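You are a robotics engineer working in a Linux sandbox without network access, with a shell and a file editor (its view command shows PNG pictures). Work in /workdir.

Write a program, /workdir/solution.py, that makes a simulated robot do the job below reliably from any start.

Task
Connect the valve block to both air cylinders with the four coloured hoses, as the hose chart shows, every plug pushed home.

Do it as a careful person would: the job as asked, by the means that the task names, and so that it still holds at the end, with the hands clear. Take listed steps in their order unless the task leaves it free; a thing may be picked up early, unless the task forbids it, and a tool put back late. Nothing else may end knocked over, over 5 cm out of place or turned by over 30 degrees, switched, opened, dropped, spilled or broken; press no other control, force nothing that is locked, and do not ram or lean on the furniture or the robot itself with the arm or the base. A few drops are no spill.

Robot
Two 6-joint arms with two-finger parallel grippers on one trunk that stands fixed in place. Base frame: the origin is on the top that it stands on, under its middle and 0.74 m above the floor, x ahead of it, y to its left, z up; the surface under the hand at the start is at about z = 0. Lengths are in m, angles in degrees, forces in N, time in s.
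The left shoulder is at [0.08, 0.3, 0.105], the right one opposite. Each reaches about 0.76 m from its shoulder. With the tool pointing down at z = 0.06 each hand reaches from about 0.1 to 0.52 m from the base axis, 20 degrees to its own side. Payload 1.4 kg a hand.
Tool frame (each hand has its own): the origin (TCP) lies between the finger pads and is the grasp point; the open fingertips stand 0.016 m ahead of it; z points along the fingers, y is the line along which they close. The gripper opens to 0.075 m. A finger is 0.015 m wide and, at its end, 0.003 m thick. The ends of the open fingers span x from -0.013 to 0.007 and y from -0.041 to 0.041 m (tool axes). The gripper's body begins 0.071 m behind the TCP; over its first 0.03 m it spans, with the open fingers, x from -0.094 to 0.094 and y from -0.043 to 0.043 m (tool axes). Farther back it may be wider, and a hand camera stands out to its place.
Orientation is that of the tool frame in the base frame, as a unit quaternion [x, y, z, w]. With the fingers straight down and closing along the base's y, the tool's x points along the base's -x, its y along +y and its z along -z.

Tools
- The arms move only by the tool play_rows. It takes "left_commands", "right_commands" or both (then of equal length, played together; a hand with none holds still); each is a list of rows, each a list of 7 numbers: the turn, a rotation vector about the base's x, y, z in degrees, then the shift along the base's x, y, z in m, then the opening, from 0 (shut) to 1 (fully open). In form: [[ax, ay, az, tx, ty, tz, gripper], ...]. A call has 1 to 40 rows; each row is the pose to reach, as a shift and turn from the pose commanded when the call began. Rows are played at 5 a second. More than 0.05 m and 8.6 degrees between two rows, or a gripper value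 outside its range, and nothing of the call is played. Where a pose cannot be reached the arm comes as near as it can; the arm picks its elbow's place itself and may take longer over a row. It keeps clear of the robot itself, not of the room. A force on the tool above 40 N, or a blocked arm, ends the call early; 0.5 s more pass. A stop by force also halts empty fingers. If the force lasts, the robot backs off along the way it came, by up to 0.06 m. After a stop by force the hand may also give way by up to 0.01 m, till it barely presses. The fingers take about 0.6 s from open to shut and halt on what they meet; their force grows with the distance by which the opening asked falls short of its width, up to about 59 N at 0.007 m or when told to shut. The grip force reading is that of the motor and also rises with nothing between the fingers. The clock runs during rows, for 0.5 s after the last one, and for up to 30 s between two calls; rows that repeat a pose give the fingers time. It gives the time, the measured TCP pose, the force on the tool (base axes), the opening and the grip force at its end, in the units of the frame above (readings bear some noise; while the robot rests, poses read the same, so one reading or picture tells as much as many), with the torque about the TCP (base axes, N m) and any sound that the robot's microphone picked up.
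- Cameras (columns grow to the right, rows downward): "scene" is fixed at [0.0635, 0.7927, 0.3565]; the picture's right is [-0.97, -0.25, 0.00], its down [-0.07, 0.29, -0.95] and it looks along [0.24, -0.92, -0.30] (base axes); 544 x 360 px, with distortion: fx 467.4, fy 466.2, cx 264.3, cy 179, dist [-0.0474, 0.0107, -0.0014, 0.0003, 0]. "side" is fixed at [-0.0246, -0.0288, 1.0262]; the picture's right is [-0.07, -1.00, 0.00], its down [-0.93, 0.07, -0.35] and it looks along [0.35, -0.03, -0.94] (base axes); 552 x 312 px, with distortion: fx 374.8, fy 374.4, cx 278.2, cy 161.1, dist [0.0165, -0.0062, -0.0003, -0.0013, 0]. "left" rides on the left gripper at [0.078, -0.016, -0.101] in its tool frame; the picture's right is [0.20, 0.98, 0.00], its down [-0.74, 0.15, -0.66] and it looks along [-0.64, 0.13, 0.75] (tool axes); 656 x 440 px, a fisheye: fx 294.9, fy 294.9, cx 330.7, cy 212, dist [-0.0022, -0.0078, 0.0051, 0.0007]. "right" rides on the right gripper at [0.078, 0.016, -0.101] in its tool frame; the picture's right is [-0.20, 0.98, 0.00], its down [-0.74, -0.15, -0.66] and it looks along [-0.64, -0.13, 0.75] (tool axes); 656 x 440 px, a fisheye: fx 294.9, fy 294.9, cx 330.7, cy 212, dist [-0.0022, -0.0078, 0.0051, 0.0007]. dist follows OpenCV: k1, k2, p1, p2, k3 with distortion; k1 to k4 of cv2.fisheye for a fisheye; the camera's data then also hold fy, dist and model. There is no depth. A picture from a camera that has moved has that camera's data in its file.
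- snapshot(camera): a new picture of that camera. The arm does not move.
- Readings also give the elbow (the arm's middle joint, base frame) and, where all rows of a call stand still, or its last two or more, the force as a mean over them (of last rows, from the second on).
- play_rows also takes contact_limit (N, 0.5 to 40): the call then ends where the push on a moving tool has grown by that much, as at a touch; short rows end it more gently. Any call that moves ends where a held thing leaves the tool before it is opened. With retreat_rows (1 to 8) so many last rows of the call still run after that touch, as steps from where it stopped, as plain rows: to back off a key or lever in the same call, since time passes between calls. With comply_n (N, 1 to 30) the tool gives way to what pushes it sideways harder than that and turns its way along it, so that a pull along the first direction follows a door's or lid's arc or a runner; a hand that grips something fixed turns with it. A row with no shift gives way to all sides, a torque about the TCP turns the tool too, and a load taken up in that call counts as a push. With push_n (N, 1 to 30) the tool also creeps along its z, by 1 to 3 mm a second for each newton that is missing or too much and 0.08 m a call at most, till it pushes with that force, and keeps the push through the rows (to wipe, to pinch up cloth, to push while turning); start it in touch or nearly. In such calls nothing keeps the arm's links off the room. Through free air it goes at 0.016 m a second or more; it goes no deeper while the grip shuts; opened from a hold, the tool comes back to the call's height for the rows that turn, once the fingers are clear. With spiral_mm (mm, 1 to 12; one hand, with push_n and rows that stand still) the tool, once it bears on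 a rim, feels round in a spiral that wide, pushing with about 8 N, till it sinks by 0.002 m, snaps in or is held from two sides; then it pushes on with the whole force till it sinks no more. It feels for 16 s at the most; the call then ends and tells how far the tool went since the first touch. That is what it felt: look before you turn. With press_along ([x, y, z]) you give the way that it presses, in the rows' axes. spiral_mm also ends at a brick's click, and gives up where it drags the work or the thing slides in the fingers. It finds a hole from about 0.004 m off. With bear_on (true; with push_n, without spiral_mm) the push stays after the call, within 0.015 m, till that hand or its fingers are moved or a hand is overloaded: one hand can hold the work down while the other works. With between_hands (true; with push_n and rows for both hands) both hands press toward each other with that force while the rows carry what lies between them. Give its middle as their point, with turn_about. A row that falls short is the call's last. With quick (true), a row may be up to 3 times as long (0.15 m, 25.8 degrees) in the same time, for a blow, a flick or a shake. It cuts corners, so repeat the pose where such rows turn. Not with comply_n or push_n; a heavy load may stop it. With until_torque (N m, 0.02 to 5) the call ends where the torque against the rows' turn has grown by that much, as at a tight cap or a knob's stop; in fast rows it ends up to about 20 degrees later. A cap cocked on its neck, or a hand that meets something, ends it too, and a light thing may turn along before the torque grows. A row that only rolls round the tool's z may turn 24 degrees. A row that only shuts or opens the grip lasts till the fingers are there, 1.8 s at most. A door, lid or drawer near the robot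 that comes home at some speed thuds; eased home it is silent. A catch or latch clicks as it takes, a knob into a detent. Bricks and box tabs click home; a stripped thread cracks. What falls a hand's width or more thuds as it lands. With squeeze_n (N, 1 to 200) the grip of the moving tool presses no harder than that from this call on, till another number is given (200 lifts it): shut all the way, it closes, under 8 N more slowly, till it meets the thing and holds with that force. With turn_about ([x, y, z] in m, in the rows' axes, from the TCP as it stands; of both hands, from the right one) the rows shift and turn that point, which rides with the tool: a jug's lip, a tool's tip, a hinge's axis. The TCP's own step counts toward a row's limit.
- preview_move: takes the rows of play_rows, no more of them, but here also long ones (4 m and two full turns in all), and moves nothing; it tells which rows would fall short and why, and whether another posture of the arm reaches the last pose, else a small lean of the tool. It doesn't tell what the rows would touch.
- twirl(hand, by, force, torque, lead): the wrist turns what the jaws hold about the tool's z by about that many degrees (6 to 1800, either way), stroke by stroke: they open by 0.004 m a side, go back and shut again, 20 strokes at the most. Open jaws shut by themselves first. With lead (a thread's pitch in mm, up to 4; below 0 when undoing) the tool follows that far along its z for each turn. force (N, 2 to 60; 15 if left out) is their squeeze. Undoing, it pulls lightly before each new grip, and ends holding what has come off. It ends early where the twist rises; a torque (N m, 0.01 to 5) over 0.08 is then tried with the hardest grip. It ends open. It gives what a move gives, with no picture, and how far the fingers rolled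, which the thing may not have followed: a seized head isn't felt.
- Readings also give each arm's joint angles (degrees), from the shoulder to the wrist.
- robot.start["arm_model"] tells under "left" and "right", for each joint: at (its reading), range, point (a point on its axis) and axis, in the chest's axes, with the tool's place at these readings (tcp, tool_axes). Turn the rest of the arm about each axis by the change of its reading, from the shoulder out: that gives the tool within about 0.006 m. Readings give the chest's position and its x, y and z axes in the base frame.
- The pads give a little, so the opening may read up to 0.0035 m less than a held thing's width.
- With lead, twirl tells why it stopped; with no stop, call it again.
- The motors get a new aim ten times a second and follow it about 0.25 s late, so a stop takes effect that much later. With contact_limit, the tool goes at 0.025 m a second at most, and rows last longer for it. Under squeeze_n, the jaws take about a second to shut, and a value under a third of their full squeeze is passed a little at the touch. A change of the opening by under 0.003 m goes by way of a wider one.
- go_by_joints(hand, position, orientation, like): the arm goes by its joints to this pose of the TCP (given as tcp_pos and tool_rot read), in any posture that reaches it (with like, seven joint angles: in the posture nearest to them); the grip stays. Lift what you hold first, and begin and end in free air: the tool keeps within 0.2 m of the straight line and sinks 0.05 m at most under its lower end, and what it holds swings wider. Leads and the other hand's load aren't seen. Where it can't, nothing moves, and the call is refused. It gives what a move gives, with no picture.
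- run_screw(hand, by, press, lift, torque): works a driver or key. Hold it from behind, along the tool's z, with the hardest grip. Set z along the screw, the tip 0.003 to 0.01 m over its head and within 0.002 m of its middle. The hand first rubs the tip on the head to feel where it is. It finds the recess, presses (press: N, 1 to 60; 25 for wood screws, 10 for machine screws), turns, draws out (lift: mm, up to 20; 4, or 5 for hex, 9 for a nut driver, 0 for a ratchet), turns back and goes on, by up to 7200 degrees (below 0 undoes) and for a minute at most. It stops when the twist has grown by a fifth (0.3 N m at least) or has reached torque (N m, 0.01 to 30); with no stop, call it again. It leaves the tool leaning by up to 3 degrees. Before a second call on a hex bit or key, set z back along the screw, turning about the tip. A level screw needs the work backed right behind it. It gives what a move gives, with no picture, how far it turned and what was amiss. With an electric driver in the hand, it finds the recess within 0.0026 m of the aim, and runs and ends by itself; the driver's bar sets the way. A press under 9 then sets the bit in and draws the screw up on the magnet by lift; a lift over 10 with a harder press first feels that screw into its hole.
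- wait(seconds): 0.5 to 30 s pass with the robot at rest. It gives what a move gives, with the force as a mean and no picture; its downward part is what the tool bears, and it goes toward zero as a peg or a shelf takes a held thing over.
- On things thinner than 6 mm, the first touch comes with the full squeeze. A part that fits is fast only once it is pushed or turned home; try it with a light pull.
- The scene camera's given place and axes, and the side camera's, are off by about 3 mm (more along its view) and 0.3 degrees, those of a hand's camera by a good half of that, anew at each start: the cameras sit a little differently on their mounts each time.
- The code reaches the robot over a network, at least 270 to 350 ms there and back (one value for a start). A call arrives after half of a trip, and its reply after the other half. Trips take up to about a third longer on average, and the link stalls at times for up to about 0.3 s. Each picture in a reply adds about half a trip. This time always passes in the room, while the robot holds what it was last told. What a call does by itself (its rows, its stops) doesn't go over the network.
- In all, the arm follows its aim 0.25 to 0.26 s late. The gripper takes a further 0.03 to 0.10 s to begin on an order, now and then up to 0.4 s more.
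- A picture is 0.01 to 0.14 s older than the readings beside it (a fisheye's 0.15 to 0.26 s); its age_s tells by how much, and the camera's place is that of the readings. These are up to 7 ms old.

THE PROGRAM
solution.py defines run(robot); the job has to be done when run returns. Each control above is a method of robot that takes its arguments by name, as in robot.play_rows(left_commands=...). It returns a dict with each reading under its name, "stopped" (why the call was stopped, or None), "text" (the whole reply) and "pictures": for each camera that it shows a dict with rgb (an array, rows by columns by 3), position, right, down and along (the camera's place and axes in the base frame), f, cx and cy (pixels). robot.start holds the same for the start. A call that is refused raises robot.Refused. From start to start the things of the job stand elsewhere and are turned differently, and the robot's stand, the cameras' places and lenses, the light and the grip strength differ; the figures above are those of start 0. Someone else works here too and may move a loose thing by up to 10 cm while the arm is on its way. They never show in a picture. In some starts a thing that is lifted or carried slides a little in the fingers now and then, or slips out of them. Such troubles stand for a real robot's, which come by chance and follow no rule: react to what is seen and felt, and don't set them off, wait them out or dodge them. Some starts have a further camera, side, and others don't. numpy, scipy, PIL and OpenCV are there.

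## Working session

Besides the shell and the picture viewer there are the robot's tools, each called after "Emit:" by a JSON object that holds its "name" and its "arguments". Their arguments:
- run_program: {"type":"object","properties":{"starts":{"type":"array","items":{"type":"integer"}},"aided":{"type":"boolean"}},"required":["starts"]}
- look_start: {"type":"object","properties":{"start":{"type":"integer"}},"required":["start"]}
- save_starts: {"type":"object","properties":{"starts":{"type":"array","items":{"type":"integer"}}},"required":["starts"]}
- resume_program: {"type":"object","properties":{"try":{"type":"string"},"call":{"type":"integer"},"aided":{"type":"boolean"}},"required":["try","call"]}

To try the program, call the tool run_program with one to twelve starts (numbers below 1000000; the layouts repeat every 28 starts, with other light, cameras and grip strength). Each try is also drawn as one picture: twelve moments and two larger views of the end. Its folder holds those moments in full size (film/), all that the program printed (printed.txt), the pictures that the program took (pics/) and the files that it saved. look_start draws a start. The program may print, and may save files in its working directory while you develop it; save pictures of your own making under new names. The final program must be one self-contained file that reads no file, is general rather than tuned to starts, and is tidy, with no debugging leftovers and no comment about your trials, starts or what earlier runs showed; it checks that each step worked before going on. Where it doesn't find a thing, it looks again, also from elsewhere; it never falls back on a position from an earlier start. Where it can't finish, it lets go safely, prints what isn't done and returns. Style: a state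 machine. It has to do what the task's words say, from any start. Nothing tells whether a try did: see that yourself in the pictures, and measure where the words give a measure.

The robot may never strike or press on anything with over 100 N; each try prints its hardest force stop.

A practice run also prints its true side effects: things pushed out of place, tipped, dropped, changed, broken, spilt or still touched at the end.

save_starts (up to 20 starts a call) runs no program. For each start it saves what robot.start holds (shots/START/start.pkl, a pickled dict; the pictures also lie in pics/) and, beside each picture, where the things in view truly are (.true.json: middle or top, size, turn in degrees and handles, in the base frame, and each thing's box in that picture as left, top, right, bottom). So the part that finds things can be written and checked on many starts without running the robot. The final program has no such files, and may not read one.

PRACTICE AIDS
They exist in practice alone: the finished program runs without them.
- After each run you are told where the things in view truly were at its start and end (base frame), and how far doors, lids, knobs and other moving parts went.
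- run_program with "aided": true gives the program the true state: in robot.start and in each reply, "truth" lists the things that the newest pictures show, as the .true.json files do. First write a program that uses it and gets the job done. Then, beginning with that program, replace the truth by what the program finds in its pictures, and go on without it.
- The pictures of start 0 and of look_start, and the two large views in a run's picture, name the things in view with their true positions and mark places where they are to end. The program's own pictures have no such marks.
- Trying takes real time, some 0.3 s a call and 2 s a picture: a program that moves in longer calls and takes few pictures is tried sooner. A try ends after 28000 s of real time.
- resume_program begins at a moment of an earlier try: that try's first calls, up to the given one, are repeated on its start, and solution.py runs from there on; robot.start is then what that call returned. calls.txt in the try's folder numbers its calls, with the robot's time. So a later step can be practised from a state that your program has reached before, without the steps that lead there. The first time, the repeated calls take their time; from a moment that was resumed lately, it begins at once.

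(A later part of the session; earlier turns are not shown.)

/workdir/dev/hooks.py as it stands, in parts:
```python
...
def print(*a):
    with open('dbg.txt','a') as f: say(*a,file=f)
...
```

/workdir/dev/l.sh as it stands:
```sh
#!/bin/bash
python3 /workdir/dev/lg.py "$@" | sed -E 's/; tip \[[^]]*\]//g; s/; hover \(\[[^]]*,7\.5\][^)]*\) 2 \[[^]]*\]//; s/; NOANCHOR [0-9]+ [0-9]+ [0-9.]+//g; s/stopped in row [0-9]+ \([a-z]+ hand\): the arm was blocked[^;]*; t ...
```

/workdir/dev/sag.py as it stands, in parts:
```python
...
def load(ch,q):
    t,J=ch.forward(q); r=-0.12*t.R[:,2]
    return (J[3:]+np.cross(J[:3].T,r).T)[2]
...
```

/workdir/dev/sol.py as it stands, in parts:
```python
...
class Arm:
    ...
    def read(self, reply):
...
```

View /workdir/dev/z.png

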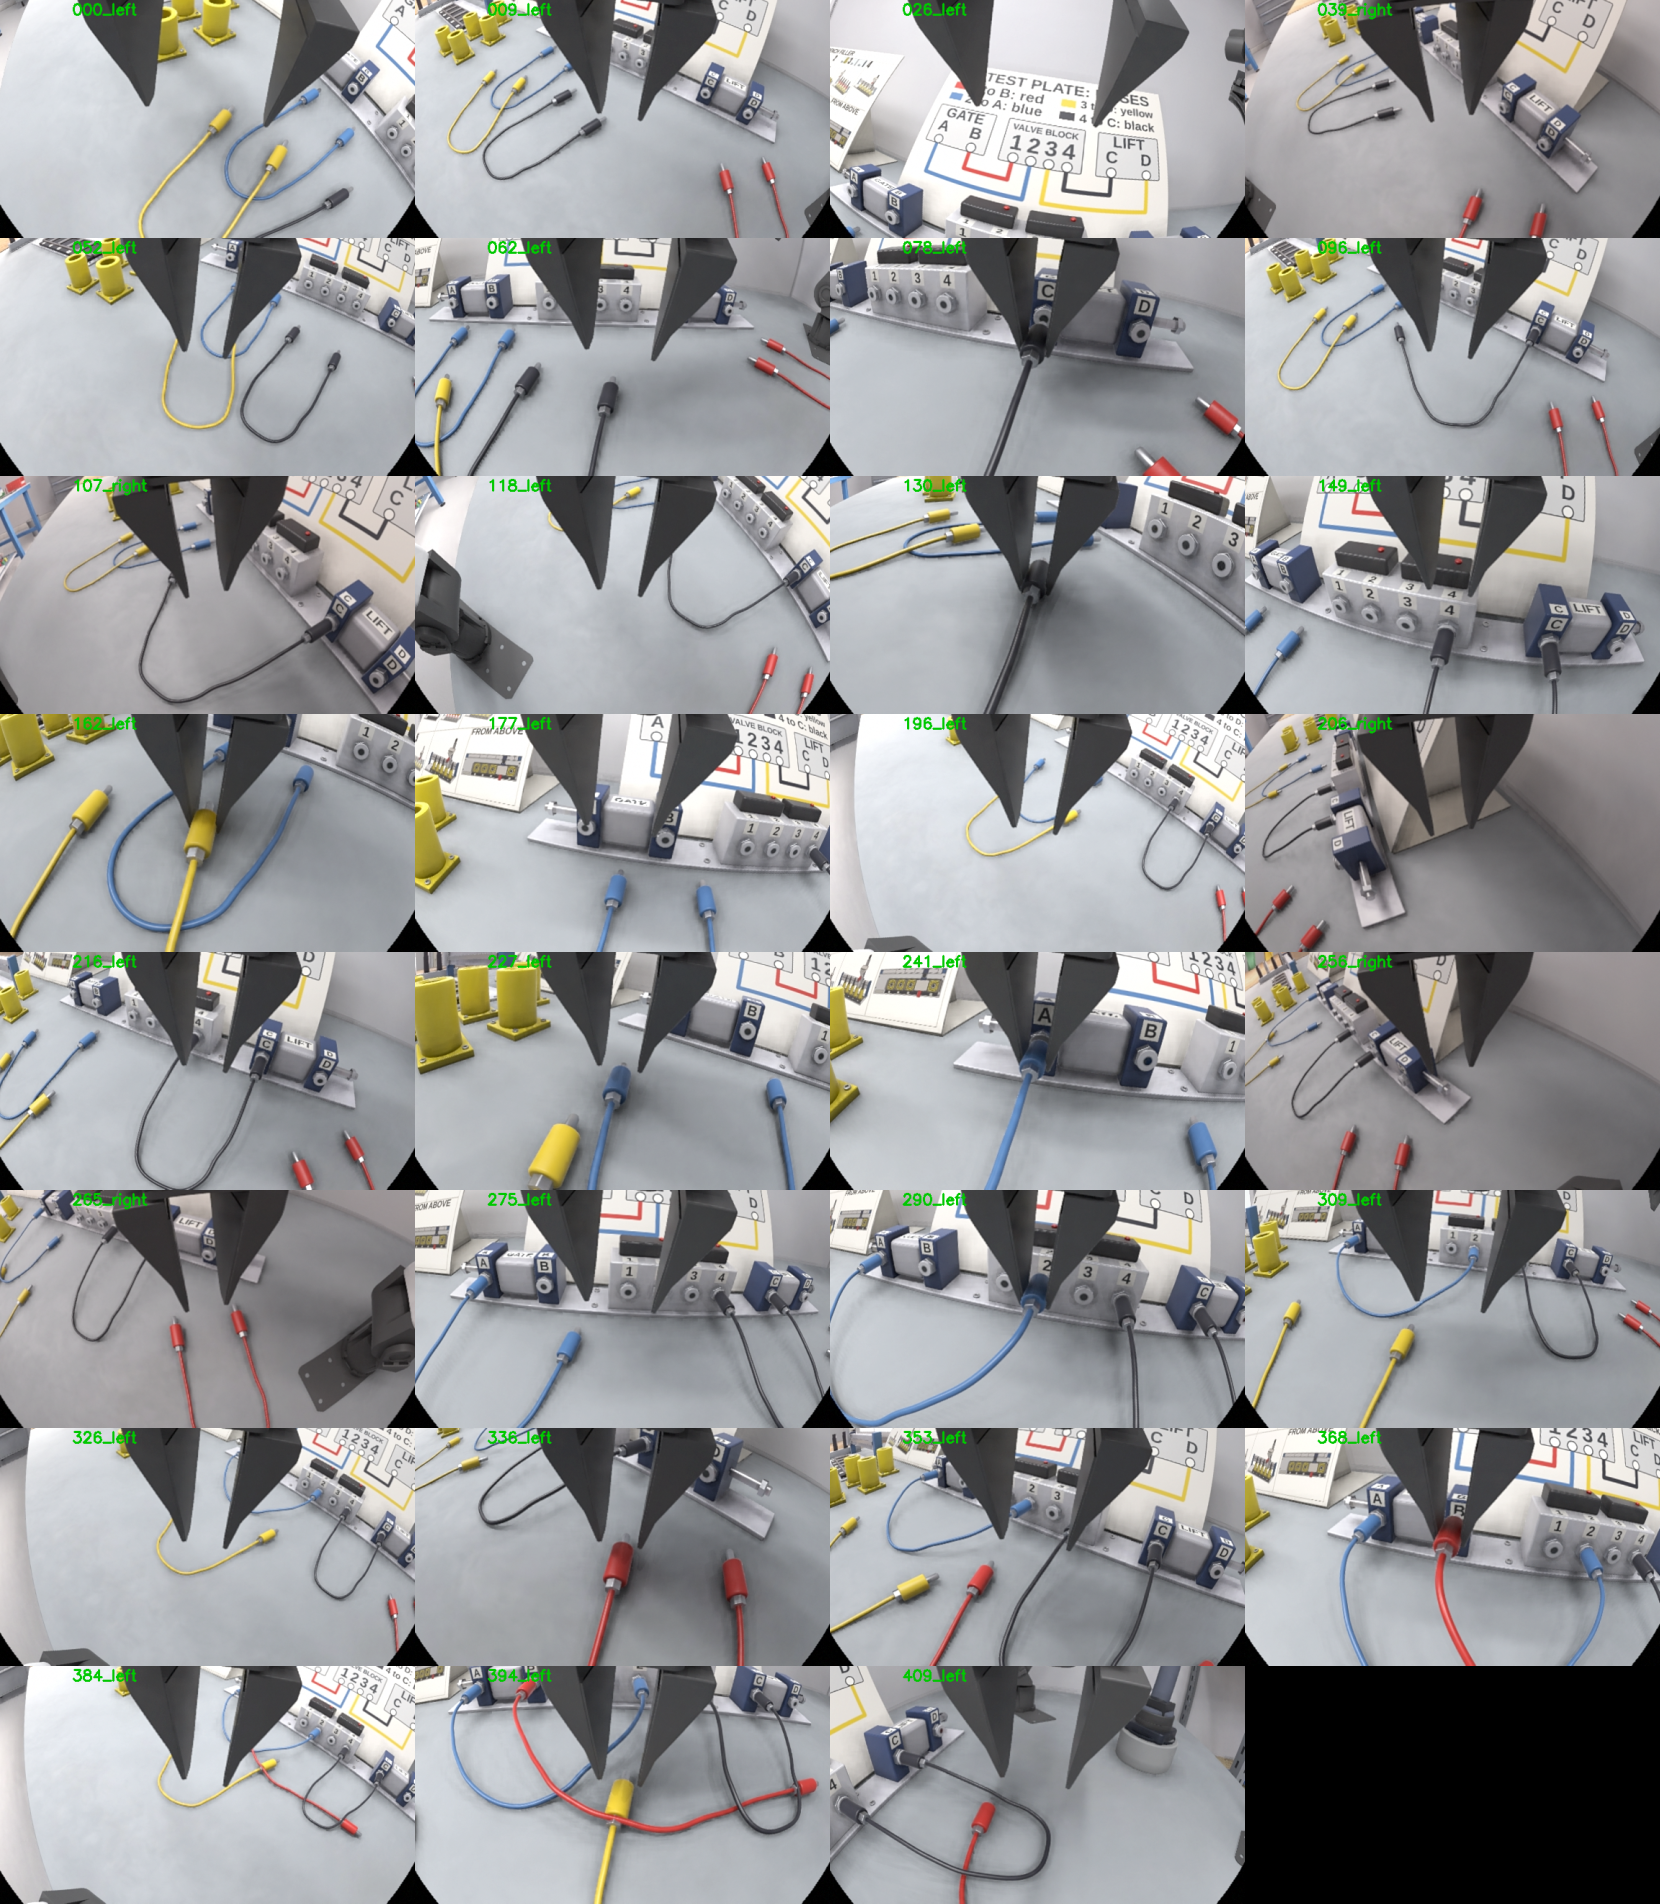

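```bash
cd /workdir; cat src/d_plug.py
```

```text
# ---------------------------------------------------------------- plugs

def table_colour(view):
    """The colour that the bare table has, or would have, at each pixel."""
    small = cv2.resize(np.log(view.rgb + 6), None, fx=0.25, fy=0.25, interpolation=cv2.INTER_AREA)
    pixels = np.dstack(np.indices(small.shape[:2])[::-1]) * 4 + 1.5
    rays = view.ray(pixels) @ view.camera.R.T
    distance = view.camera.p[2] / np.maximum(-rays[..., 2], 1e-3)
    table = view.is_free(pixels) & (view.camera.p[0] + rays[..., 0] * distance < -0.003) & (distance < 0.8)
    usual = np.median(small[table] if table.sum() > 50 else small[view.is_free(pixels)], 0)
    grey = table & (np.ptp(small - usual, axis=-1) < 0.15)
    bare = grey
    for _ in range(3):
        weight = bare.astype(np.float32)
        colour = cv2.GaussianBlur(small * weight[..., None], (0, 0), 5) + 1e-3 * usual
        colour /= cv2.GaussianBlur(weight, (0, 0), 5)[..., None] + 1e-3
        bare = grey & ((small - colour).mean(-1) > -0.1)
    return np.exp(cv2.resize(colour, tuple(view.size.tolist())))


def colour_maps(ratio):
    """From colours as a ratio to grey: how much of each hose colour each one is, 0 to 1."""
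    level = ratio.mean(-1)
    tint = ratio / level[..., None] - 1
    strength = np.linalg.norm(tint, axis=-1) + 1e-6
    maps = {}
    for name, hue in HUES.items():
        along = tint @ unit(np.float32(hue))
        maps[name] = np.clip(along / np.linalg.norm(hue), 0, 1) * np.clip((along / strength - 0.8) / 0.1, 0, 1)
    maps["black"] = np.clip(-1.3 * np.log(level) - 0.2, 0, 1.3) * np.clip((0.27 - strength) / 0.1, 0, 1)
    return {name: values.astype(np.float32) for name, values in maps.items()}


def bridged(maps, colour):
    """A colour's map, filled in where a hose of another colour crosses in front."""
    others = np.max([maps[other] for other in COLOURS if other != colour], 0) > 0.3
    closed = cv2.morphologyEx(maps[colour], cv2.MORPH_CLOSE, disc(7))
    return np.where(cv2.dilate(np.uint8(others), disc(2)) > 0, closed, maps[colour])


def plug_pose(centre, yaw):
    """A plug's frame: the origin in the middle of its sleeve, x toward its tip."""
    return Pose(turn(Z * yaw), centre)


def yaw_of(pose):
    return np.arctan2(pose.R[1, 0], pose.R[0, 0])


# Per point of a sleeve's outline: its place along the axis (-1 to 1) and its angle round it.
OUTLINE = np.array([(t, a) for t in np.linspace(-0.8, 0.8, 7) for a in (0, 180)]
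                   + [(1, a) for a in (35, 55, 75, 105, 125, 145)] + [(-1, a) for a in (25, 40, 140, 155)])


def sleeve_outline(centres, axes, eye):
    """For sleeves seen from the eye: points on their outlines, and the way out at each."""
    along, angle = OUTLINE[:, :1], OUTLINE[:, 1:] * DEG
    centres, axes = centres[..., None, :], axes[..., None, :]
    to_eye = unit(eye - centres)
    facing = (axes * to_eye).sum(-1, keepdims=True) + 1e-6
    side = unit(np.cross(axes, to_eye))
    bulge = -np.sign(along * facing) * unit(to_eye - facing * axes)
    points = centres + SLEEVE_HALF * along * axes + SLEEVE_RADIUS * (np.cos(angle) * side + np.sin(angle) * bulge)
    outward = np.cos(angle) * np.abs(facing) * side + np.sin(angle) * along * unit(axes - facing * to_eye)
    return points, unit(outward)


class Plug:
    """A plug as one view shows it: put on the table, along the line of sight from the eye."""

    def __init__(self, colour, pose, score=1.0, eye=None, covered=False):
        self.colour, self.pose, self.score, self.eye, self.covered = colour, pose, score, eye, covered
        self.place, self.yaw = pose.p, yaw_of(pose)
        self.sharpness = 0.0

    def distance(self, other):
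        return np.linalg.norm(self.place - other.place)

    def resembles(self, other):
        aligned = abs(wrap(self.yaw - other.yaw)) < 25 * DEG
        return self.colour == other.colour and self.distance(other) < 0.03 and aligned

    def raised(self, other):
        """This plug at the height that a second view of it gives: it may rest on other hoses."""
        way, other_way = ((plug.eye - plug.place) / (plug.eye - plug.place)[2] for plug in (self, other))
        across = self.pose.R[:, 1]
        rise = (other.place - self.place) @ across / ((way - other_way) @ across + 1e-9) - 0.002
        if not 0.007 < rise < 0.045:
            return self
        return Plug(self.colour, self.pose.shifted(way * rise), self.score, self.eye, self.covered)


class Table:
    """What one view shows of the plugs and hoses on the table."""

    STEP = 0.002
    GRID = np.stack(np.meshgrid(np.arange(-0.45, 0.0, STEP), np.arange(-0.55, 0.55, STEP), SLEEVE_RADIUS,
                                indexing="ij"), -1)[:, :, 0].astype(np.float32)

    def __init__(self, view, seated):
        self.view = view
        self.plain = colour_maps((view.rgb + 6) / table_colour(view))
        self.maps = {**self.plain, **{colour: bridged(self.plain, colour) for colour in HUES}}
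        in_ports = np.zeros(view.free.shape, np.uint8)
        corners = np.array([[x, y, z] for x in (-0.032, 0.002) for y in (-0.009, 0.009) for z in (-0.009, 0.009)])
        for port in seated:
            view.fill_hull(in_ports, port_mouth(port) + corners, view.camera)
        self.open = view.free * (1 - in_ports)

    def amount(self, colour, points):
        """How much of the colour shows at each point, and whether the point is in view."""
        pixels = self.view.project(points)
        seen = sample(self.open, pixels) > 0.5
        return sample(self.maps[colour], pixels) * seen, seen

    def sleeve_score(self, colour, centres, axes):
        """How well sleeves at these places are filled with the colour, stand out by it and have metal at their ends."""
        points, outward = sleeve_outline(centres, axes, self.view.camera.p)
        inside, seen = self.amount(colour, points - 0.002 * outward)
        outside, seen_outside = self.amount(colour, points + 0.002 * outward)
        core = self.amount(colour, points - 0.0055 * outward)[0]
        contrast = np.where(seen & seen_outside, np.minimum(inside - outside, 0.55), -0.2) / 0.55
        ends = np.array([[0.0165, 0.019, 0.0215], [-0.0165, -0.019, -0.0215]])[..., None]
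        metal = self.amount(colour, centres[:, None, None] + ends * axes[:, None, None] + 0.002 * Z)[0].min(-1)
        filled = np.minimum(core / 0.65, 1).mean(-1)
        return contrast.mean(-1) * filled ** 2 * (1 - 0.5 * np.clip(metal - 0.35, 0, 1)).prod(-1)

    def hose_score(self, colour, centres, axes):
        """How surely hoses leave these sleeves at their rear ends."""
        back, aside = np.meshgrid(np.linspace(0.026, 0.048, 6), np.linspace(-0.12, 0.12, 5), indexing="ij")
        way = aside[..., None] * np.cross(Z, axes)[..., None, None, :] - axes[..., None, None, :]
        amount, seen = self.amount(colour, centres[..., None, None, :] + back[..., None] * way - 0.001 * Z)
        return np.where(seen.mean(-1) > 0.7, np.minimum(amount.max(-1) / 0.7, 1), 0.5).mean(-1)

    def fit(self, colour, pose):
        view, prior = self.view, pose
        info = np.diag(np.r_[2 * DEG, 2 * DEG, 4 * DEG, 0.002, 0.002, 0.0007] ** -2.0)
        for reach in (0.002, 0.0015):
            points, outward = sleeve_outline(pose.p, pose.R[:, 0], view.camera.p)
            slopes = view.slopes(points, view.camera)
            out = np.einsum("nkj,nj->nk", slopes, outward)
            reach = max(1.5, reach * np.linalg.norm(out, axis=1).mean())
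            offsets = np.linspace(-reach, reach, 25)
            line = view.project(points)[:, None] + offsets[:, None] * unit(out)[:, None]
            strength = sample(self.maps[colour], line - unit(out)[:, None]) \
                - sample(self.maps[colour], line + unit(out)[:, None])
            offset, weight = best_edges(strength * (sample(self.open, line) > 0.5), offsets, 0.1)
            along = np.einsum("nk,nkj->nj", unit(out), slopes)
            J = np.c_[np.cross(points - pose.p, along), along]
            pose = pose.moved(robust_step(J, offset, weight, info, pose.step_from(prior), reach, 0.8)[0])
        return plug_pose(np.r_[pose.p[:2], SLEEVE_RADIUS], yaw_of(pose))

    def sharpness(self, points):
        """How well each point is seen: 0 if hidden or too far off, else more the nearer it is."""
        to_eye = self.view.camera.p - points
        distance = np.linalg.norm(to_eye, axis=-1)
        seen = (sample(self.open, self.view.project(points)) > 0.5) & (to_eye[..., 2] > 0.42 * distance)
        return (seen * np.maximum(0.46 - distance, 0)).astype(np.float32)

    def sleeve_colour(self, colour, held):
        """How much of the colour shows on the rear half of a sleeve whose pose is in the camera's frame."""
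        return sample(self.maps[colour], self.view.pixel(held.apply(np.outer(np.linspace(-0.004, 0.004, 5), X)))).mean()

    def depth_in_port(self, colour, port):
        """How deep a plug of this colour sits in a port, by its sleeve's front rim, or None if there is none."""
        step, mouth = 0.0002, port_mouth(port)
        up = unit((self.view.camera.p - mouth) * [0, 1, 1])
        ring = np.array([turn(X * angle * DEG) @ up for angle in (-36, -18, 0, 18, 36)]) * SLEEVE_RADIUS
        xs = np.arange(-0.04, 0.006, step)
        amount = sample(self.maps[colour], self.view.project(mouth + ring + xs[:, None, None] * X)).mean(1)
        rims = range(110, len(xs) - 12)
        k = max(rims, key=lambda k: amount[k - 12:k].mean() - amount[k:k + 12].mean() + 0.3 * amount[k - 110:k].mean())
        self.stats = amount[k - 110:k].mean(), amount[k - 12:k].mean() - amount[k:k + 12].mean()
        return xs[k] + HOME_DEPTH if amount[k - 110:k].mean() > 0.45 else None

    @cached_property
    def plugs(self):
        pixels, seen = self.view.project(self.GRID), self.sharpness(self.GRID) > 0
        found = []
        for colour in COLOURS:
            flat = sample(self.maps[colour], pixels) * seen
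            thick = cv2.GaussianBlur(flat, (0, 0), 2.2)
            peaks = (thick > 0.5) & (thick >= cv2.dilate(thick, disc(3))) & (cv2.blur(flat, (27, 27)) < 0.45)
            plugs = [self.plug_at(colour, centre) for centre in self.GRID[peaks][np.argsort(-thick[peaks])[:30]]]
            for plug in sorted(filter(None, plugs), key=lambda p: -p.score):
                if all(plug.distance(p) > 0.013 for p in found if p.colour == colour):
                    found.append(plug)
        return found

    def plug_at(self, colour, centre):
        yaw = 0.0
        for turns, reach, count in ((np.arange(30) * 12, 0.015, 11), (np.linspace(-9, 9, 7), 0.003, 7)):
            yaws, ahead, aside = (each.ravel() for each in np.meshgrid(
                yaw + turns * DEG, np.linspace(-reach, reach, count), np.linspace(-0.18, 0.18, 3) * reach))
            axes = np.c_[np.cos(yaws), np.sin(yaws), 0 * yaws]
            centres = centre + ahead[:, None] * axes + aside[:, None] * np.cross(Z, axes)
            scores = self.sleeve_score(colour, centres, axes) * (2 + self.hose_score(colour, centres, axes)) / 3
            centre, yaw, score = centres[scores.argmax()], yaws[scores.argmax()], scores.max()
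            if score < 0.25:
                return None
        if score < 0.35:
            return None
        pose = self.fit(colour, plug_pose(centre, yaw))
        return Plug(colour, pose, score, self.view.camera.p, self.is_covered(colour, pose))

    def hose_bits(self, colour):
        """Straight bits of a hose, each given as a plug that would lie in its place."""
        places = self.GRID[::2, ::2].reshape(-1, 3) - 0.004 * Z
        places = places[(self.amount(colour, places)[0] > 0.6) & (self.sharpness(places) > 0.1)]
        if not len(places):
            return []
        yaws = np.arange(-90, 90, 10) * DEG
        patch = np.array([[[x, y, 0] for x in np.linspace(-0.018, 0.018, 9)] for y in (0, -0.006, 0.006)])
        patches = np.array([patch @ turn(Z * yaw).T for yaw in yaws])
        amounts = self.amount(colour, places[:, None, None, None] + patches)[0].mean(-1)
        scores, bits = amounts[..., 0] - amounts[..., 1:].sum(-1), []
        for k in np.argsort(-scores.max(1)):
            bit = Plug(colour, plug_pose(places[k] + 0.004 * Z, yaws[scores[k].argmax()]), scores[k].max(),
                       self.view.camera.p)
            if bit.score > 0.5 and all(bit.distance(other) > 0.012 for other in bits):
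                bits.append(bit)
        return bits

    def is_covered(self, colour, pose):
        """Whether another hose lies over a sleeve."""
        points = pose.apply([[x, y, 0] for x in np.linspace(-0.011, 0.011, 12)
                             for y in np.linspace(-0.0045, 0.0045, 5)])
        others = [sample(self.plain[other], self.view.project(points)) for other in COLOURS if other != colour]
        return (np.max(others, 0) > 0.5).mean() > 0.08


class PlugModel:
    """Edge model of a plug seen from close behind. Its pose is in the camera's frame."""

    # The colour channels in which each sleeve is darkest.
    DARKEST = {"red": (0, 0.5, 0.5), "yellow": (0, 0, 1), "blue": (1, 0, 0), "black": (0.45, 0.45, 0.1)}
    # Arcs of the sleeve's two rims, the nut and the hose: x, radius, angles, 1 if bright outside.
    ARCS = ((-0.0143, 0.0068, (-40, -27, -15, 195, 207, 220), 1),
            (0.0147, 0.0071, range(42, 140, 12), 1),
            (-0.0143, 0.0051, range(30, 151, 24), -1),
            (-0.02, 0.002, range(10, 171, 40), 1))

    def __init__(self, colour, view, pose):
        self.mix, self.view, self.prior = self.DARKEST[colour], view, pose
        self.visible = (1 - view.fingers).astype(np.float32)

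    def outline(self, pose):
        """Points on the plug's edges, with the way along each edge and toward its bright side."""
        axis = pose.R[:, 0]
        side = unit(np.cross(pose.p, axis))
        near = np.cross(side, axis)
        edges = [(x * axis + sign * 0.0072 * side, axis, sign * side)
                 for x in (-0.0125, -0.0105, -0.0085) for sign in (-1, 1)]
        for x, radius, angles, bright in self.ARCS:
            for angle in np.radians(angles):
                out = np.cos(angle) * side + np.sin(angle) * near
                edges.append((x * axis + radius * out, np.cross(axis, out), bright * out))
        points, along, bright = (np.array(column) for column in zip(*edges))
        return points + pose.p, along, bright

    def likely_poses(self, depths):
        """The ways in which the plug may have slid and pitched that best suit the picture."""
        prior, across = self.prior, self.prior.R[:, 1]
        points, along, bright = self.outline(prior)
        normals = self.view.edges(points, along, bright, IDENTITY)[1]
        gradient = self.view.gradient(1.2, self.mix) * self.visible[..., None]
        up, guesses = unit(np.cross(across, prior.p)), []
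        shifts = np.array([rise * up + depth * np.cross(up, across)
                           for rise in np.linspace(-0.009, 0.009, 31) for depth in depths])
        for pitch in np.arange(-24, 25, 3) * DEG:
            turned = (points - prior.p) @ turn(across * pitch).T + prior.p
            found = sample(gradient, self.view.pixel(turned + shifts[:, None]))
            score = np.clip((found * normals).sum(-1), -0.04, 0.08).sum(1)
            guesses.append((score.max(), prior.moved(np.r_[across * pitch, shifts[score.argmax()]])))
        return [pose for _, pose in sorted(guesses, key=lambda guess: -guess[0])[:3]]

    def refine(self, pose, info):
        for reach in (4, 3, 2):
            points, along, bright = self.outline(pose)
            pixels, normals = self.view.edges(points, along, bright, IDENTITY)
            offset, weight = seek_edges(self.view.gradient(0.7, self.mix), pixels, normals, reach, 0.025)
            seen = sample(self.visible, pixels) > 0.5
            shift = np.einsum("nk,nkj->nj", normals, self.view.slopes(points, IDENTITY))
            J = np.c_[np.cross(points - pose.p, shift), shift]
            step, _, residual = robust_step(J, offset, weight * seen, info, pose.step_from(self.prior), reach, 1.0)
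            pose = pose.moved(step)
        return (weight * (np.abs(residual) < 1))[seen].sum() / max(seen.sum(), 24), pose

    def fit(self, turns, shifts, depths=(0.0,)):
        """The share of edges found, and the pose; turns and shifts are its spread in its own axes."""
        axes = np.kron(np.eye(2), self.prior.R)
        info = axes @ np.diag(np.r_[np.radians(turns), shifts] ** -2.0) @ axes.T
        fits = [self.refine(pose, info) for pose in [self.prior] + self.likely_poses(depths)]
        return max(fits, key=lambda fit: fit[0])


# ---------------------------------------------------------------- the hose chart

def chart_readings(colours, step):
    """The colours of any eight lines, grouped as the ports are, that a scan across the chart crosses."""
    runs, place = [], 0.0
    for colour, run in groupby(colours):
        width = step * len(list(run))
        if colour and 0.004 < width < 0.02:
            runs.append((place + width / 2, colour))
        place += width
    for k in range(len(runs) - 7):
        places, found = zip(*runs[k:k + 8])
        gaps = np.diff(places)
        if sorted(found[2:6]) == sorted(found[:2] + found[6:]) == sorted(COLOURS) \
                and gaps[2:5].max() < min(1.5 * gaps[2:5].min(), gaps[[0, 1, 5, 6]].min()):
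            yield found


def read_hose_chart(view):
    """The two ports of each colour, if legible. The chart draws the ports in the plate's order, a line from each."""
    paper = cv2.GaussianBlur(cv2.morphologyEx(view.rgb, cv2.MORPH_CLOSE, disc(9)), (0, 0), 4)
    maps = colour_maps((view.rgb + 6) / (paper + 6))
    maps["black"] *= 0.4
    inks = np.dstack([np.full_like(view.free, 0.2)] + [maps[colour] * view.free for colour in COLOURS])
    step, names, votes = 0.001, np.array(["", *COLOURS]), Counter()
    aside, up = np.meshgrid(np.arange(0.35, -0.35, -step), np.arange(0.05, 0.24, 0.002))
    for slope in np.linspace(-0.1, 0.1, 7):
        pixels = view.project(np.dstack([np.full_like(up, CHART_X), aside, up + slope * aside]))
        for scan in names[sample(inks, pixels).argmax(-1)].tolist():
            votes.update(chart_readings(scan, step))
    for found, count in votes.most_common(1):
        if count >= 5 and count > 0.9 * sum(votes.values()):
            return {colour: [port for port, ink in zip(PORT_Y, found) if ink == colour] for colour in COLOURS}
    return {}
```

```bash
cd /workdir/dev; cat hooks.py; cat lg.py; cat data.py; cat offplan.py; cat synth.py
```

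```text
import pickle, time, numpy as np, sol
from sol import *
np.set_printoptions(suppress=True,linewidth=220)
LOG=[]
import builtins
say=builtins.print
def print(*a):
    with open('dbg.txt','a') as f: say(*a,file=f)
class Spy:
    def __init__(s,robot): s.r=robot; s.start=robot.start; s.Refused=robot.Refused; s.truth=robot.start.get('truth'); s.n=0; s.pic=None
    def __getattr__(s,k):
        f=getattr(s.r,k)
        def g(**kw):
            r=f(**kw); s.n+=1
            if r.get('truth'): s.truth=r['truth']
            if k=='snapshot': s.pic=r['pictures'][kw['camera']]
            else:
                extra=[l for l in r['text'].split('\n') if 'joints allow' not in l and 'stops so far' not in l and 'heard: snap' not in l and not any(l.startswith(k) for k in ('t:','left_','right_','chest','head pan'))]
                if extra or r['stopped']: print('   ##',s.n,r['t'],r['stopped'],extra)
            return r
        return g
def mm(v): return (np.asarray(v)*1000).round(1)
def dg(v): return np.degrees(v).round(2)
_anchor=Job.anchor
def anchor(s,view,*a,**k):
    arm=s.arm; _anchor(s,view,*a,**k); d=view.fit.camera.step_from(view.prediction[0])
    big=np.linalg.norm(d[3:])>0.002 or not view.anchored
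    print('    look' if not big else '  LOOK',len(LOG),arm.side[0],view.fit.count,round(view.fit.share,2),dg(d[:3]).round(1),mm(d[3:]))
    LOG.append(dict(side=arm.side,pic=s.robot.pic,mount=view.mount,opening=view.opening,camera=view.camera,anchored=view.anchored,q=arm.q.copy(),truth=s.robot.truth,plate=s.calibration.plate(),tool=arm.tool,call=s.robot.n,tag=getattr(s,'tag',None),held=s.held,plugged=dict(s.plugged),colour=s.errand and s.errand.plug.colour))
    return view
Job.anchor=anchor
def fmt(x):
    if isinstance(x,np.ndarray): return str(mm(x).tolist()) if len(x)!=6 else str(dg(x[:3]).round(1).tolist()+mm(x[3:]).tolist())
    if isinstance(x,(float,np.floating)): return '%.1fmm'%(x*1000) if abs(x)<0.05 else '%.2f'%x
    if isinstance(x,tuple): return '('+' '.join(map(fmt,x))+')'
    return str(x)
Job.note=lambda s,*t: print('  ',*map(fmt,t))
def pl(p): return '%s(%d,%d,%d|%.2f)'%(p.colour[:3]+'*'*bool(p.covered),p.place[0]*1e3,p.place[1]*1e3,p.yaw/DEG,p.score)
_choose=Planner.choose
def choose(s):
    t=time.process_time(); e=_choose(s); j=s.job
    print('PLUGS',''.join(j.plugged),*map(pl,j.loose_plugs()))
    if e: print('DO',e.arm.side,pl(e.plug),'%d/%d/%d'%(e.grasp.lean,e.grasp.back*1e3,e.grasp.reverse),'->',e.port or (mm(e.spot.p[:2]).tolist(),round(yaw_of(e.spot)/DEG)),'call',j.robot.n,'look',len(LOG),'t',round(j.arm.reply['t']),'cpu',round(time.process_time()-t,1))
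    return e
Planner.choose=choose
for _st in State:
    def _wrap(f,name):
        def g(s):
            s.tag=name
            if name=='plan' and getattr(s,'ck',None): checkpoint(s,'%s_%d'%(s.ck,s.robot.n))
            try: return f(s)
            except (Lost,OutOfReach) as e: print('  EXC',name,type(e).__name__); raise
        return g
    setattr(Job,_st.name.lower(),_wrap(getattr(Job,_st.name.lower()),_st.name.lower()))
def save(): pickle.dump(LOG,open('log.pkl','wb'))
def checkpoint(job,name,**extra):
    r=job.robot; job.robot=None
    for a in job.arms.values(): a.robot=None
    pickle.dump((job,r.n,r.truth,extra),open('/workdir/dev/ck_%s.pkl'%name,'wb')); job.robot=r
    for a in job.arms.values(): a.robot=r
    print('CHECKPOINT',name,'call',r.n)
def restore(robot,name):
    job,n,truth,extra=pickle.load(open('/workdir/dev/ck_%s.pkl'%name,'rb')); job.robot=robot; robot.n=n; robot.truth=truth
    for a in job.arms.values(): a.robot=robot
    return job,extra
def true_plugs(job,colour=None):
    P=job.calibration.plate(); yaw=job.calibration.state[3]
    return [(t['name'].split()[0],P.local(np.array(t['centre'])),wrap(np.radians(t['yaw']+90)-yaw),t['tilt']) for t in job.robot.truth if 'plug' in t['name'] and (colour is None or t['name'].startswith(colour))]
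_swing=Arm.swing
def swing(s,goal,opening=None):
    was=s.adrift; _swing(s,goal,opening)
    miss=s.read_tool.step_from(s.chain.forward(goal)[0])
    if was or np.linalg.norm(miss[:3])>2*DEG or np.linalg.norm(miss[3:])>0.012: print('  RESYNC',was,dg(s.q-goal).round(1))
Arm.swing=swing
# compact log: one line per errand, routine values left out
import sys,re
def show(run,full=False,lo=0,hi=999):
    lines=[]; cur=None; plugs=''
    for l in open(f'/workdir/runs/{run}/dbg.txt'):
        l=re.sub(r'\s+',' ',l.strip()).replace(', ',',').replace('mm','')
        if l.startswith('look'): continue
        if l.startswith('LOOK'):
            w=l.split()
            if int(w[3])>50 and float(w[4])>0.6: continue
            l='NOANCHOR %s %s %s'%(w[1],w[3],w[4])
        if l.startswith('PLUGS'): plugs=l; continue
        if l.startswith('DO'):
            cur=[re.sub(r' cpu.*| t \d+','',l[3:]).replace('call ','c').replace('look ','L').replace('.0,',',').replace('.0]',']')]; lines.append(cur)
            if full>1: cur[0]=plugs+'\n'+cur[0]
            continue
        if cur is None: cur=['start']; lines.append(cur)
        n=[float(x) for x in re.findall(r'-?\d+\.?\d*',l)]
        if not full:
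            if l.startswith("chart") and "red" in l: continue
            if (l.startswith("hover (") and n[2]<8 and n[5]==2 and max(map(abs,n[6:]))<3) or l.startswith("pull cam") or l.startswith('grip 13'): continue
            if l.startswith('down') and max(map(abs,n))<2: continue
            if l.startswith('held ') and 'back' not in l and n[0]>0.55 and max(map(abs,n[1:4]))<3 and max(map(abs,n[4:]))<1.5: continue
            if l.startswith('first fit') and n[0]>0.55 and abs(n[1]-0.8)<3.5 and abs(n[4])<3: continue
            if l.startswith('tip') and n[0]>5 and not any('tip' in c for c in cur): continue
            if l.startswith('push 14') and 'True' in l: continue
            if l.startswith('pull ') and n[0]>7.5: continue
            if l.startswith('colour') and n[0]>0.6 and n[0]<1.4: continue
            if l.startswith('port') and 'None' not in l and n[-2]>0.6 and abs(n[-1]-13.3)<0.75: continue
        if l.startswith('##'): l=l[:75]
        cur.append(l)
    print('==',run)
    for c in lines[lo:hi][:40]: print('; '.join(c if len(c)<34 else c[:26]+['...']+c[-7:])[:1500])
if __name__=='__main__':
    a=sys.argv[1:]; full=sum(x=='-f' for x in a); r=[x for x in a if ':' in x]; lo,hi=map(int,r[0].split(':')) if r else (0,999)
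    for run in a:
        if 'start' in run: show(run.split('/')[-1],full,lo,hi)
from show import *
import glob
RUNS=sorted([g.split('/')[-1] for g in glob.glob('/workdir/runs/01[567]_start*')],key=lambda r:int(r.split('start')[1]))
def start_of(run):
    return pickle.load(open('/workdir/shots/%d/start.pkl'%(int(run.split('start')[1])%28),'rb'))
# offline: planner on the logged survey views, with a crude model of what errands do
from data import *
import types
S=pickle.load(open('set.pkl','rb'))
def one(k):
    L=[e for e in S if int(e['run'].split('start')[1])%28==k and e['tag'] in('survey','find')]
    if not L: return '%d none'%k
    robot=types.SimpleNamespace(start=start_of(L[0]['run']),n=0); job=Job(robot); job.chart={"red":"1B","blue":"2A","yellow":"3D","black":"4C"}; job.calibration.place_plate(L[-1]['plate'])
    for e in L: job.survey.add(Table(mkview(e),{}))
    out='%d: '%k+' '.join('%s(%d,%d)'%(p.colour[:3],p.place[0]*100,p.place[1]*100) for p in job.loose_plugs())+'\n   '
    t=time.time()
    for n in range(22):
        if len(job.plugged)==8: break
        e=_choose(job.planner)
        if not e: out+='NONE'; break
        job.arm=e.arm
        c=e.plug.colour; job.survey.plugs.remove(e.plug); job.survey.hoses[c]*=0
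        if e.port: job.plugged[e.port]=c; out+='%s%s '%(e.arm.side[0],e.port); goal=port_mouth(e.port)-X*0.02
        else:
            job.planner.used_spots.append((c,e.spot.p)); job.survey.plugs.append(Plug(c,e.spot)); goal=e.spot.p
            out+='%s:%s%s(%d>%d,%d) '%(e.arm.side[0],c[:3],'' if c==job.planner.current else '!',e.plug.place[1]*100,round(e.spot.p[0]*100),round(e.spot.p[1]*100))
        for p in job.loose_plugs(c):
            d=(goal-p.place)*[1,1,0]; n=np.linalg.norm(d)
            if n>0.3: p.pose=p.pose.shifted(d*(1-0.3/n)); p.place=p.pose.p
    return out+'%.0fs'%(time.time()-t)
from hooks import _choose
if __name__=='__main__':
    from multiprocessing import Pool
    with Pool(4) as p:
        for o in p.imap(one,map(int,sys.argv[1:])): say(o)
# offline: planner on synthetic layouts
from data import *
import types, copy
from hooks import _choose
S=pickle.load(open('set.pkl','rb'))
BASE={}
def base(k):
    if k not in BASE:
        L=[e for e in S if int(e['run'].split('start')[1])%28==k and e['tag'] in('survey','find')]
        robot=types.SimpleNamespace(start=start_of(L[0]['run']),n=0); job=Job(robot); job.chart={"red":"1B","blue":"2A","yellow":"3D","black":"4C"}; job.calibration.place_plate(L[-1]['plate'])
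        for e in L: job.survey.add(Table(mkview(e),{}))
        job.survey.tables=[]; job.survey.plugs=[]
        for c in COLOURS: job.survey.hoses[c]*=0
        BASE[k]=job
    return copy.deepcopy(BASE[k])
RANGE={'yellow':(0.1,0.275),'blue':(-0.05,0.14),'black':(-0.1,0.05),'red':(-0.275,-0.095)}
def draw(job,c,pose,half=0.04):
    pts=[[-0.02-0.085*t,s*half,0] for s in(-1,1) for t in np.linspace(0,1,40)]+[[-0.105-half*np.sin(a),half*np.cos(a),0] for a in np.linspace(0,np.pi,60)]
    ij=((pose.apply(pts)[:,:2]-Table.GRID[0,0,:2])/Table.STEP).round().astype(int)
    for i,j in ij: cv2.circle(job.survey.hoses[c],(int(j),int(i)),1,1.0,-1)
def one(seed):
    r=np.random.default_rng(seed); k=r.choice([0,4,10,12,16,22,7,7,7]); job=base(k); P=job.calibration.plate()
    mirror=False
    if k in(4,10) and r.random()<0.3:
        mirror=True; job.calibration.place_plate(Pose(turn(Z*45*DEG),P.p*[1,-1,1])); job.survey.tall*=0; P=job.calibration.plate()
    for c in RANGE:
        for _ in range(200):
            pose=plug_pose([r.uniform(-0.21,-0.04),r.uniform(*RANGE[c]),SLEEVE_RADIUS],r.uniform(-40,40)*DEG)
            ps=[Plug(c,pose.shifted(pose.R[:,1]*s*0.04)) for s in(1,-1)]
            if all(p.pose.apply(X*TIP_END)[0]<-0.002 and np.linalg.norm(P.apply(p.place)[:2]-FEET,axis=1).min()>0.15 and not job.survey.near_tall(p.place,8) and all(p.distance(o)>0.025 for o in job.survey.plugs) for p in ps): break
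        job.survey.plugs+=ps; draw(job,c,pose)
    out='s%d L%d%s: '%(seed,k,'m'*mirror)+' '.join('%s(%d,%d,%d)'%(p.colour[:3],p.place[0]*100,p.place[1]*100,p.yaw/DEG) for p in job.loose_plugs())+'\n   '
    for n in range(26):
        if len(job.plugged)==8: break
        e=_choose(job.planner)
        if not e: out+='NONE'; break
        job.arm=e.arm
        c=e.plug.colour; job.survey.plugs.remove(e.plug); job.survey.hoses[c]*=0
        if e.port: job.plugged[e.port]=c; out+='%s%s '%(e.arm.side[0],e.port); goal=port_mouth(e.port)-X*0.02
        else:
            job.planner.used_spots.append((c,e.spot.p)); job.survey.plugs.append(Plug(c,e.spot)); goal=e.spot.p
            out+='%s:%s%s(%d>%d,%d) '%(e.arm.side[0],c[:3],'' if c==job.planner.current else '!',e.plug.place[1]*100,round(e.spot.p[0]*100),round(e.spot.p[1]*100))
        for p in job.loose_plugs(c):
            d=(goal-p.place)*[1,1,0]; m=np.linalg.norm(d)
            if m>0.3: p.pose=p.pose.shifted(d*(1-0.3/m)); p.place=p.pose.p
    return n,len(job.plugged),out
if __name__=='__main__':
    from multiprocessing import Pool
    res=[]
    with Pool(2) as p:
        for n,m,o in p.imap(one,range(int(sys.argv[1]),int(sys.argv[2]))):
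            res.append(n)
            if m<8 or n>16: say(n,m,o,flush=True)
    say(sorted(Counter(res).items()))
```

```bash
cd /workdir/runs; python3 - <<'EOF'
import glob,re,collections
d=collections.defaultdict(list)
for f in sorted(glob.glob('0[23]*_start*')):
    r=int(f[:3]); s=int(f.split('start')[1].split('_')[0]) if f.split('start')[1].split('_')[0].isdigit() else None
    if r<26 or s is None: continue
    n=sum(1 for _ in open(f+'/calls.txt'))
    p=open(f+'/printed.txt').read().strip().splitlines()
    d[s%28].append('%d:%d/%d[%s]'%(r,s,n,(p[-1][-12:] if p else '')))
for k in sorted(d): print(k,' '.join(d[k]))
EOF
cd /workdir/dev; W=200 bash l.sh 034_start178 | head -60
```

```text
0 31:1008/408[] 34:168/409[1234ABCD 12] 35:2016/375[]
1 28:57/428[1234ABCD 15] 34:169/458[1234ABCD 16] 35:2017/449[]
2 28:58/408[1234ABCD 12] 35:2018/436[]
3 29:59/831[1234ABC 33] 30:59/621[1234ABCD 22] 31:1011/376[] 35:2019/365[]
4 26:4/342[124ABC 25] 27:4/434[1234ABCD 14] 33:144/466[1234BCD 12] 34:172/378[1234ABCD 12] 34:200/387[1234ABCD 12] 35:2020/396[]
5 28:61/348[1234ABCD 10] 34:173/428[1234ABCD 12] 35:2021/341[]
6 26:34/482[1234ABCD 15] 27:6/466[1234ABCD 14] 28:62/518[1234ABCD 23] 34:174/533[1234ABCD 23] 35:2022/490[e in port A.]
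7 29:63/667[24ABC 33] 30:63/586[1234ABCD 19] 31:1015/412[] 35:2023/401[]
8 26:8/467[1234ABCD 15] 32:120/495[1234ABCD 16] 33:148/375[1234ABCD 13] 35:2024/481[]
9 32:121/393[1234ABCD 12] 35:2025/377[]
10 26:10/445[234ABCD 25] 27:10/528[1234ABCD 15] 32:122/479[1234ABCD 15] 34:178/706[1234ABCD 16] 34:206/444[1234ABCD 13] 35:2026/494[]
11 26:39/547[234ABCD 25] 27:11/490[1234ABCD 16] 32:123/487[1234ABCD 15] 35:2027/468[]
12 28:68/408[1234ABCD 12] 33:152/473[1234ABCD 16]
13 32:125/377[1234ABCD 12]
14 28:70/445[1234ABCD 15] 34:182/440[1234ABCD 12]
15 26:15/378[1234ABCD 10] 28:71/587[1234ABCD 24] 34:183/372[1234ABCD 11]
16 27:16/680[1234ABCD 24] 32:128/416[1234ABCD 13]
17 28:73/424[1234ABCD 13] 34:185/393[1234ABCD 12]
18 32:130/403[1234ABCD 13]
19 32:131/410[1234ABCD 13]
20 32:132/381[1234ABCD 12]
21 26:21/390[1234ABCD 12] 28:77/585[1234ABCD 20] 34:189/625[1234ABCD 24]
22 26:22/452[1234ABCD 13] 32:134/424[1234ABCD 12]
23 28:79/371[1234ABCD 11]
24 27:24/444[1234ABCD 15] 32:136/447[1234ABCD 15]
25 27:25/407[1234ABCD 13] 32:137/432[1234ABCD 12]
26 27:26/473[1234ABCD 15]
27 33:139/423[1234ABCD 16]
== 034_start178
start
left bla(-141,-30,-22|0.77) 22/6/0 -> C L15
left bla(-112,48,53|0.76) 22/6/0 -> 4 L26
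left yel(-155,143,20|0.96) 10/-8/0 -> ([-180,70],0) L34
left blu(-49,183,2|0.97) 27/6/0 -> A L40; first fit 0.71 [4.3,-0.2,8.5] -1.7; held 0.63 [-20.1,-3.1,-2.6,-0.6,4.5,-0.4]; bad hold True
left blu(-116,220,26|0.41) 27/6/0 -> A L55
left blu(-56,108,-8|0.72) 22/6/0 -> 2 L63
left yel(-181,74,2|0.96) 20/55/0 -> ([-160,30],0) L71; grip 2.1
left red(-107,-228,35|0.94) 10/-8/0 -> ([-110,-10],0) L77; down [-1.4,-0.1,2.7]
left red(-111,-9,22|0.69) 22/6/0 -> B L83
left red(-124,-98,-74|0.95) 22/6/0 -> 1 L93; ## 343 768.5 BLOCKED; slipped 13.4; EXC push_home Lost; RESYNC True [-0.7 -0.3 -0.1 -1.6 0.8 -0.6]
left yel(-186,212,39|0.71) 10/-8/0 -> ([-220,80],0) L107
left yel(-167,29,8|0.88) 22/6/0 -> ([-160,-200],0) L113
left yel(-219,35,64|0.87) 22/6/0 -> 3 L119; colour 0.54; ## 431 943.1 BLOCKED; slipped 13.5; EXC push_home Lost; RESYNC True [-0.6 -0.1 -0.5 -4. 0.8 -0.1]; port 3 0.97 -3.8; push 14 4.6 False; rock 4.
left yel(-151,-193,-41|1.00) 22/6/0 -> D L157; down [2.3,-0.9,1.8]; push 14 16.6 False; push 18 17.7 False; ## 569 1193.6 BLOCKED; slipped 13.6; EXC push_home Lost; RESYNC True [-0.7 -0.7 -0.4 -1.2 0.
left yel(-131,-28,61|0.91) 22/6/0 -> 3 L177; push 14 12.6 False; rock 13.6 False; ## 619 1289.4 BLOCKED; slipped 13.6; EXC push_home Lost; RESYNC True [-0.7 -1.5 1. -4.8 0.4 -0.3]; port 3 0.85 -3.0; f
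left yel(-57,-4,57|0.70) 22/6/0 -> 3 L194; down [2.8,-0.3,6.3]; first fit 0.67 [6.9,-0.7,15.5] -0.4; held 0.63 [-4.5,-0.9,-0.5,-0.2,1.3,0.3]; held 0.57 [4.9,1.0,0.6,0.1,-1.4,1.0]; push 14 14.1 False; 
```

```bash
cd /workdir/dev; cat show.py | head -60; python3 - <<'EOF'
import pickle,collections
S=pickle.load(open('set.pkl','rb'))
c=collections.Counter((int(e['run'].split('start')[1])%28,e['tag']) for e in S)
print(len(S),sorted(c.items())[:20])
EOF
ls ../runs | awk -F_ '{print $1}' | uniq -c | tail -14; du -sh ../runs; df -h /workdir | tail -1
```

```text
import sys; sys.path.insert(0,'/workdir/dev')
from hooks import *
print=say

def getlog(run): return pickle.load(open(f'/workdir/runs/{run}/log.pkl','rb'))
def mkview(e):
    v=View(e['pic'],e['mount'],e['opening']); v.camera=e['camera']; v.anchored=e['anchored']; return v
def overlay(v,s=2,cam=None,gam=0.7):
    im=(255*(v.rgb/255)**gam).astype(np.uint8); im=cv2.resize(im,None,fx=s,fy=s,interpolation=cv2.INTER_CUBIC)
    i,px,n=Plate().visible(v,cam or v.camera)
    for p in px: cv2.circle(im,tuple(((p+0.5)*s-0.5).round().astype(int)),1,(0,255,0),-1)
    return im
def grid(ims,cols,out):
    h=max(i.shape[0] for i in ims); w=max(i.shape[1] for i in ims); rows=(len(ims)+cols-1)//cols
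    G=np.zeros((rows*h,cols*w,3),np.uint8)
    for k,i in enumerate(ims): G[k//cols*h:k//cols*h+i.shape[0],k%cols*w:k%cols*w+i.shape[1]]=i
    cv2.imwrite(out,G[...,::-1])
if __name__=='__main__':
    L=getlog(sys.argv[1]); idx=[int(a) for a in sys.argv[2:]] or range(len(L))
    grid([overlay(mkview(L[i]),1) for i in idx],2 if len(idx)<=4 else 3,'/workdir/dev/z.png')
305 [((0, 'find'), 2), ((0, 'hover'), 5), ((0, 'survey'), 4), ((1, 'find'), 2), ((1, 'hover'), 5), ((1, 'survey'), 4), ((2, 'find'), 2), ((2, 'hover'), 5), ((2, 'survey'), 4), ((3, 'find'), 2), ((3, 'hover'), 5), ((3, 'survey'), 4), ((4, 'find'), 2), ((4, 'hover'), 4), ((4, 'survey'), 4), ((5, 'find'), 2), ((5, 'hover'), 5), ((5, 'survey'), 4), ((6, 'find'), 2), ((6, 'hover'), 5)]
      2 022
      1 023
      1 024
      6 025
      8 026
      8 027
     10 028
      2 029
      2 030
      3 031
     12 032
      4 033
     12 034
     12 035
14G	../runs
/dev/vda        252G   16G   66G  20% /
```

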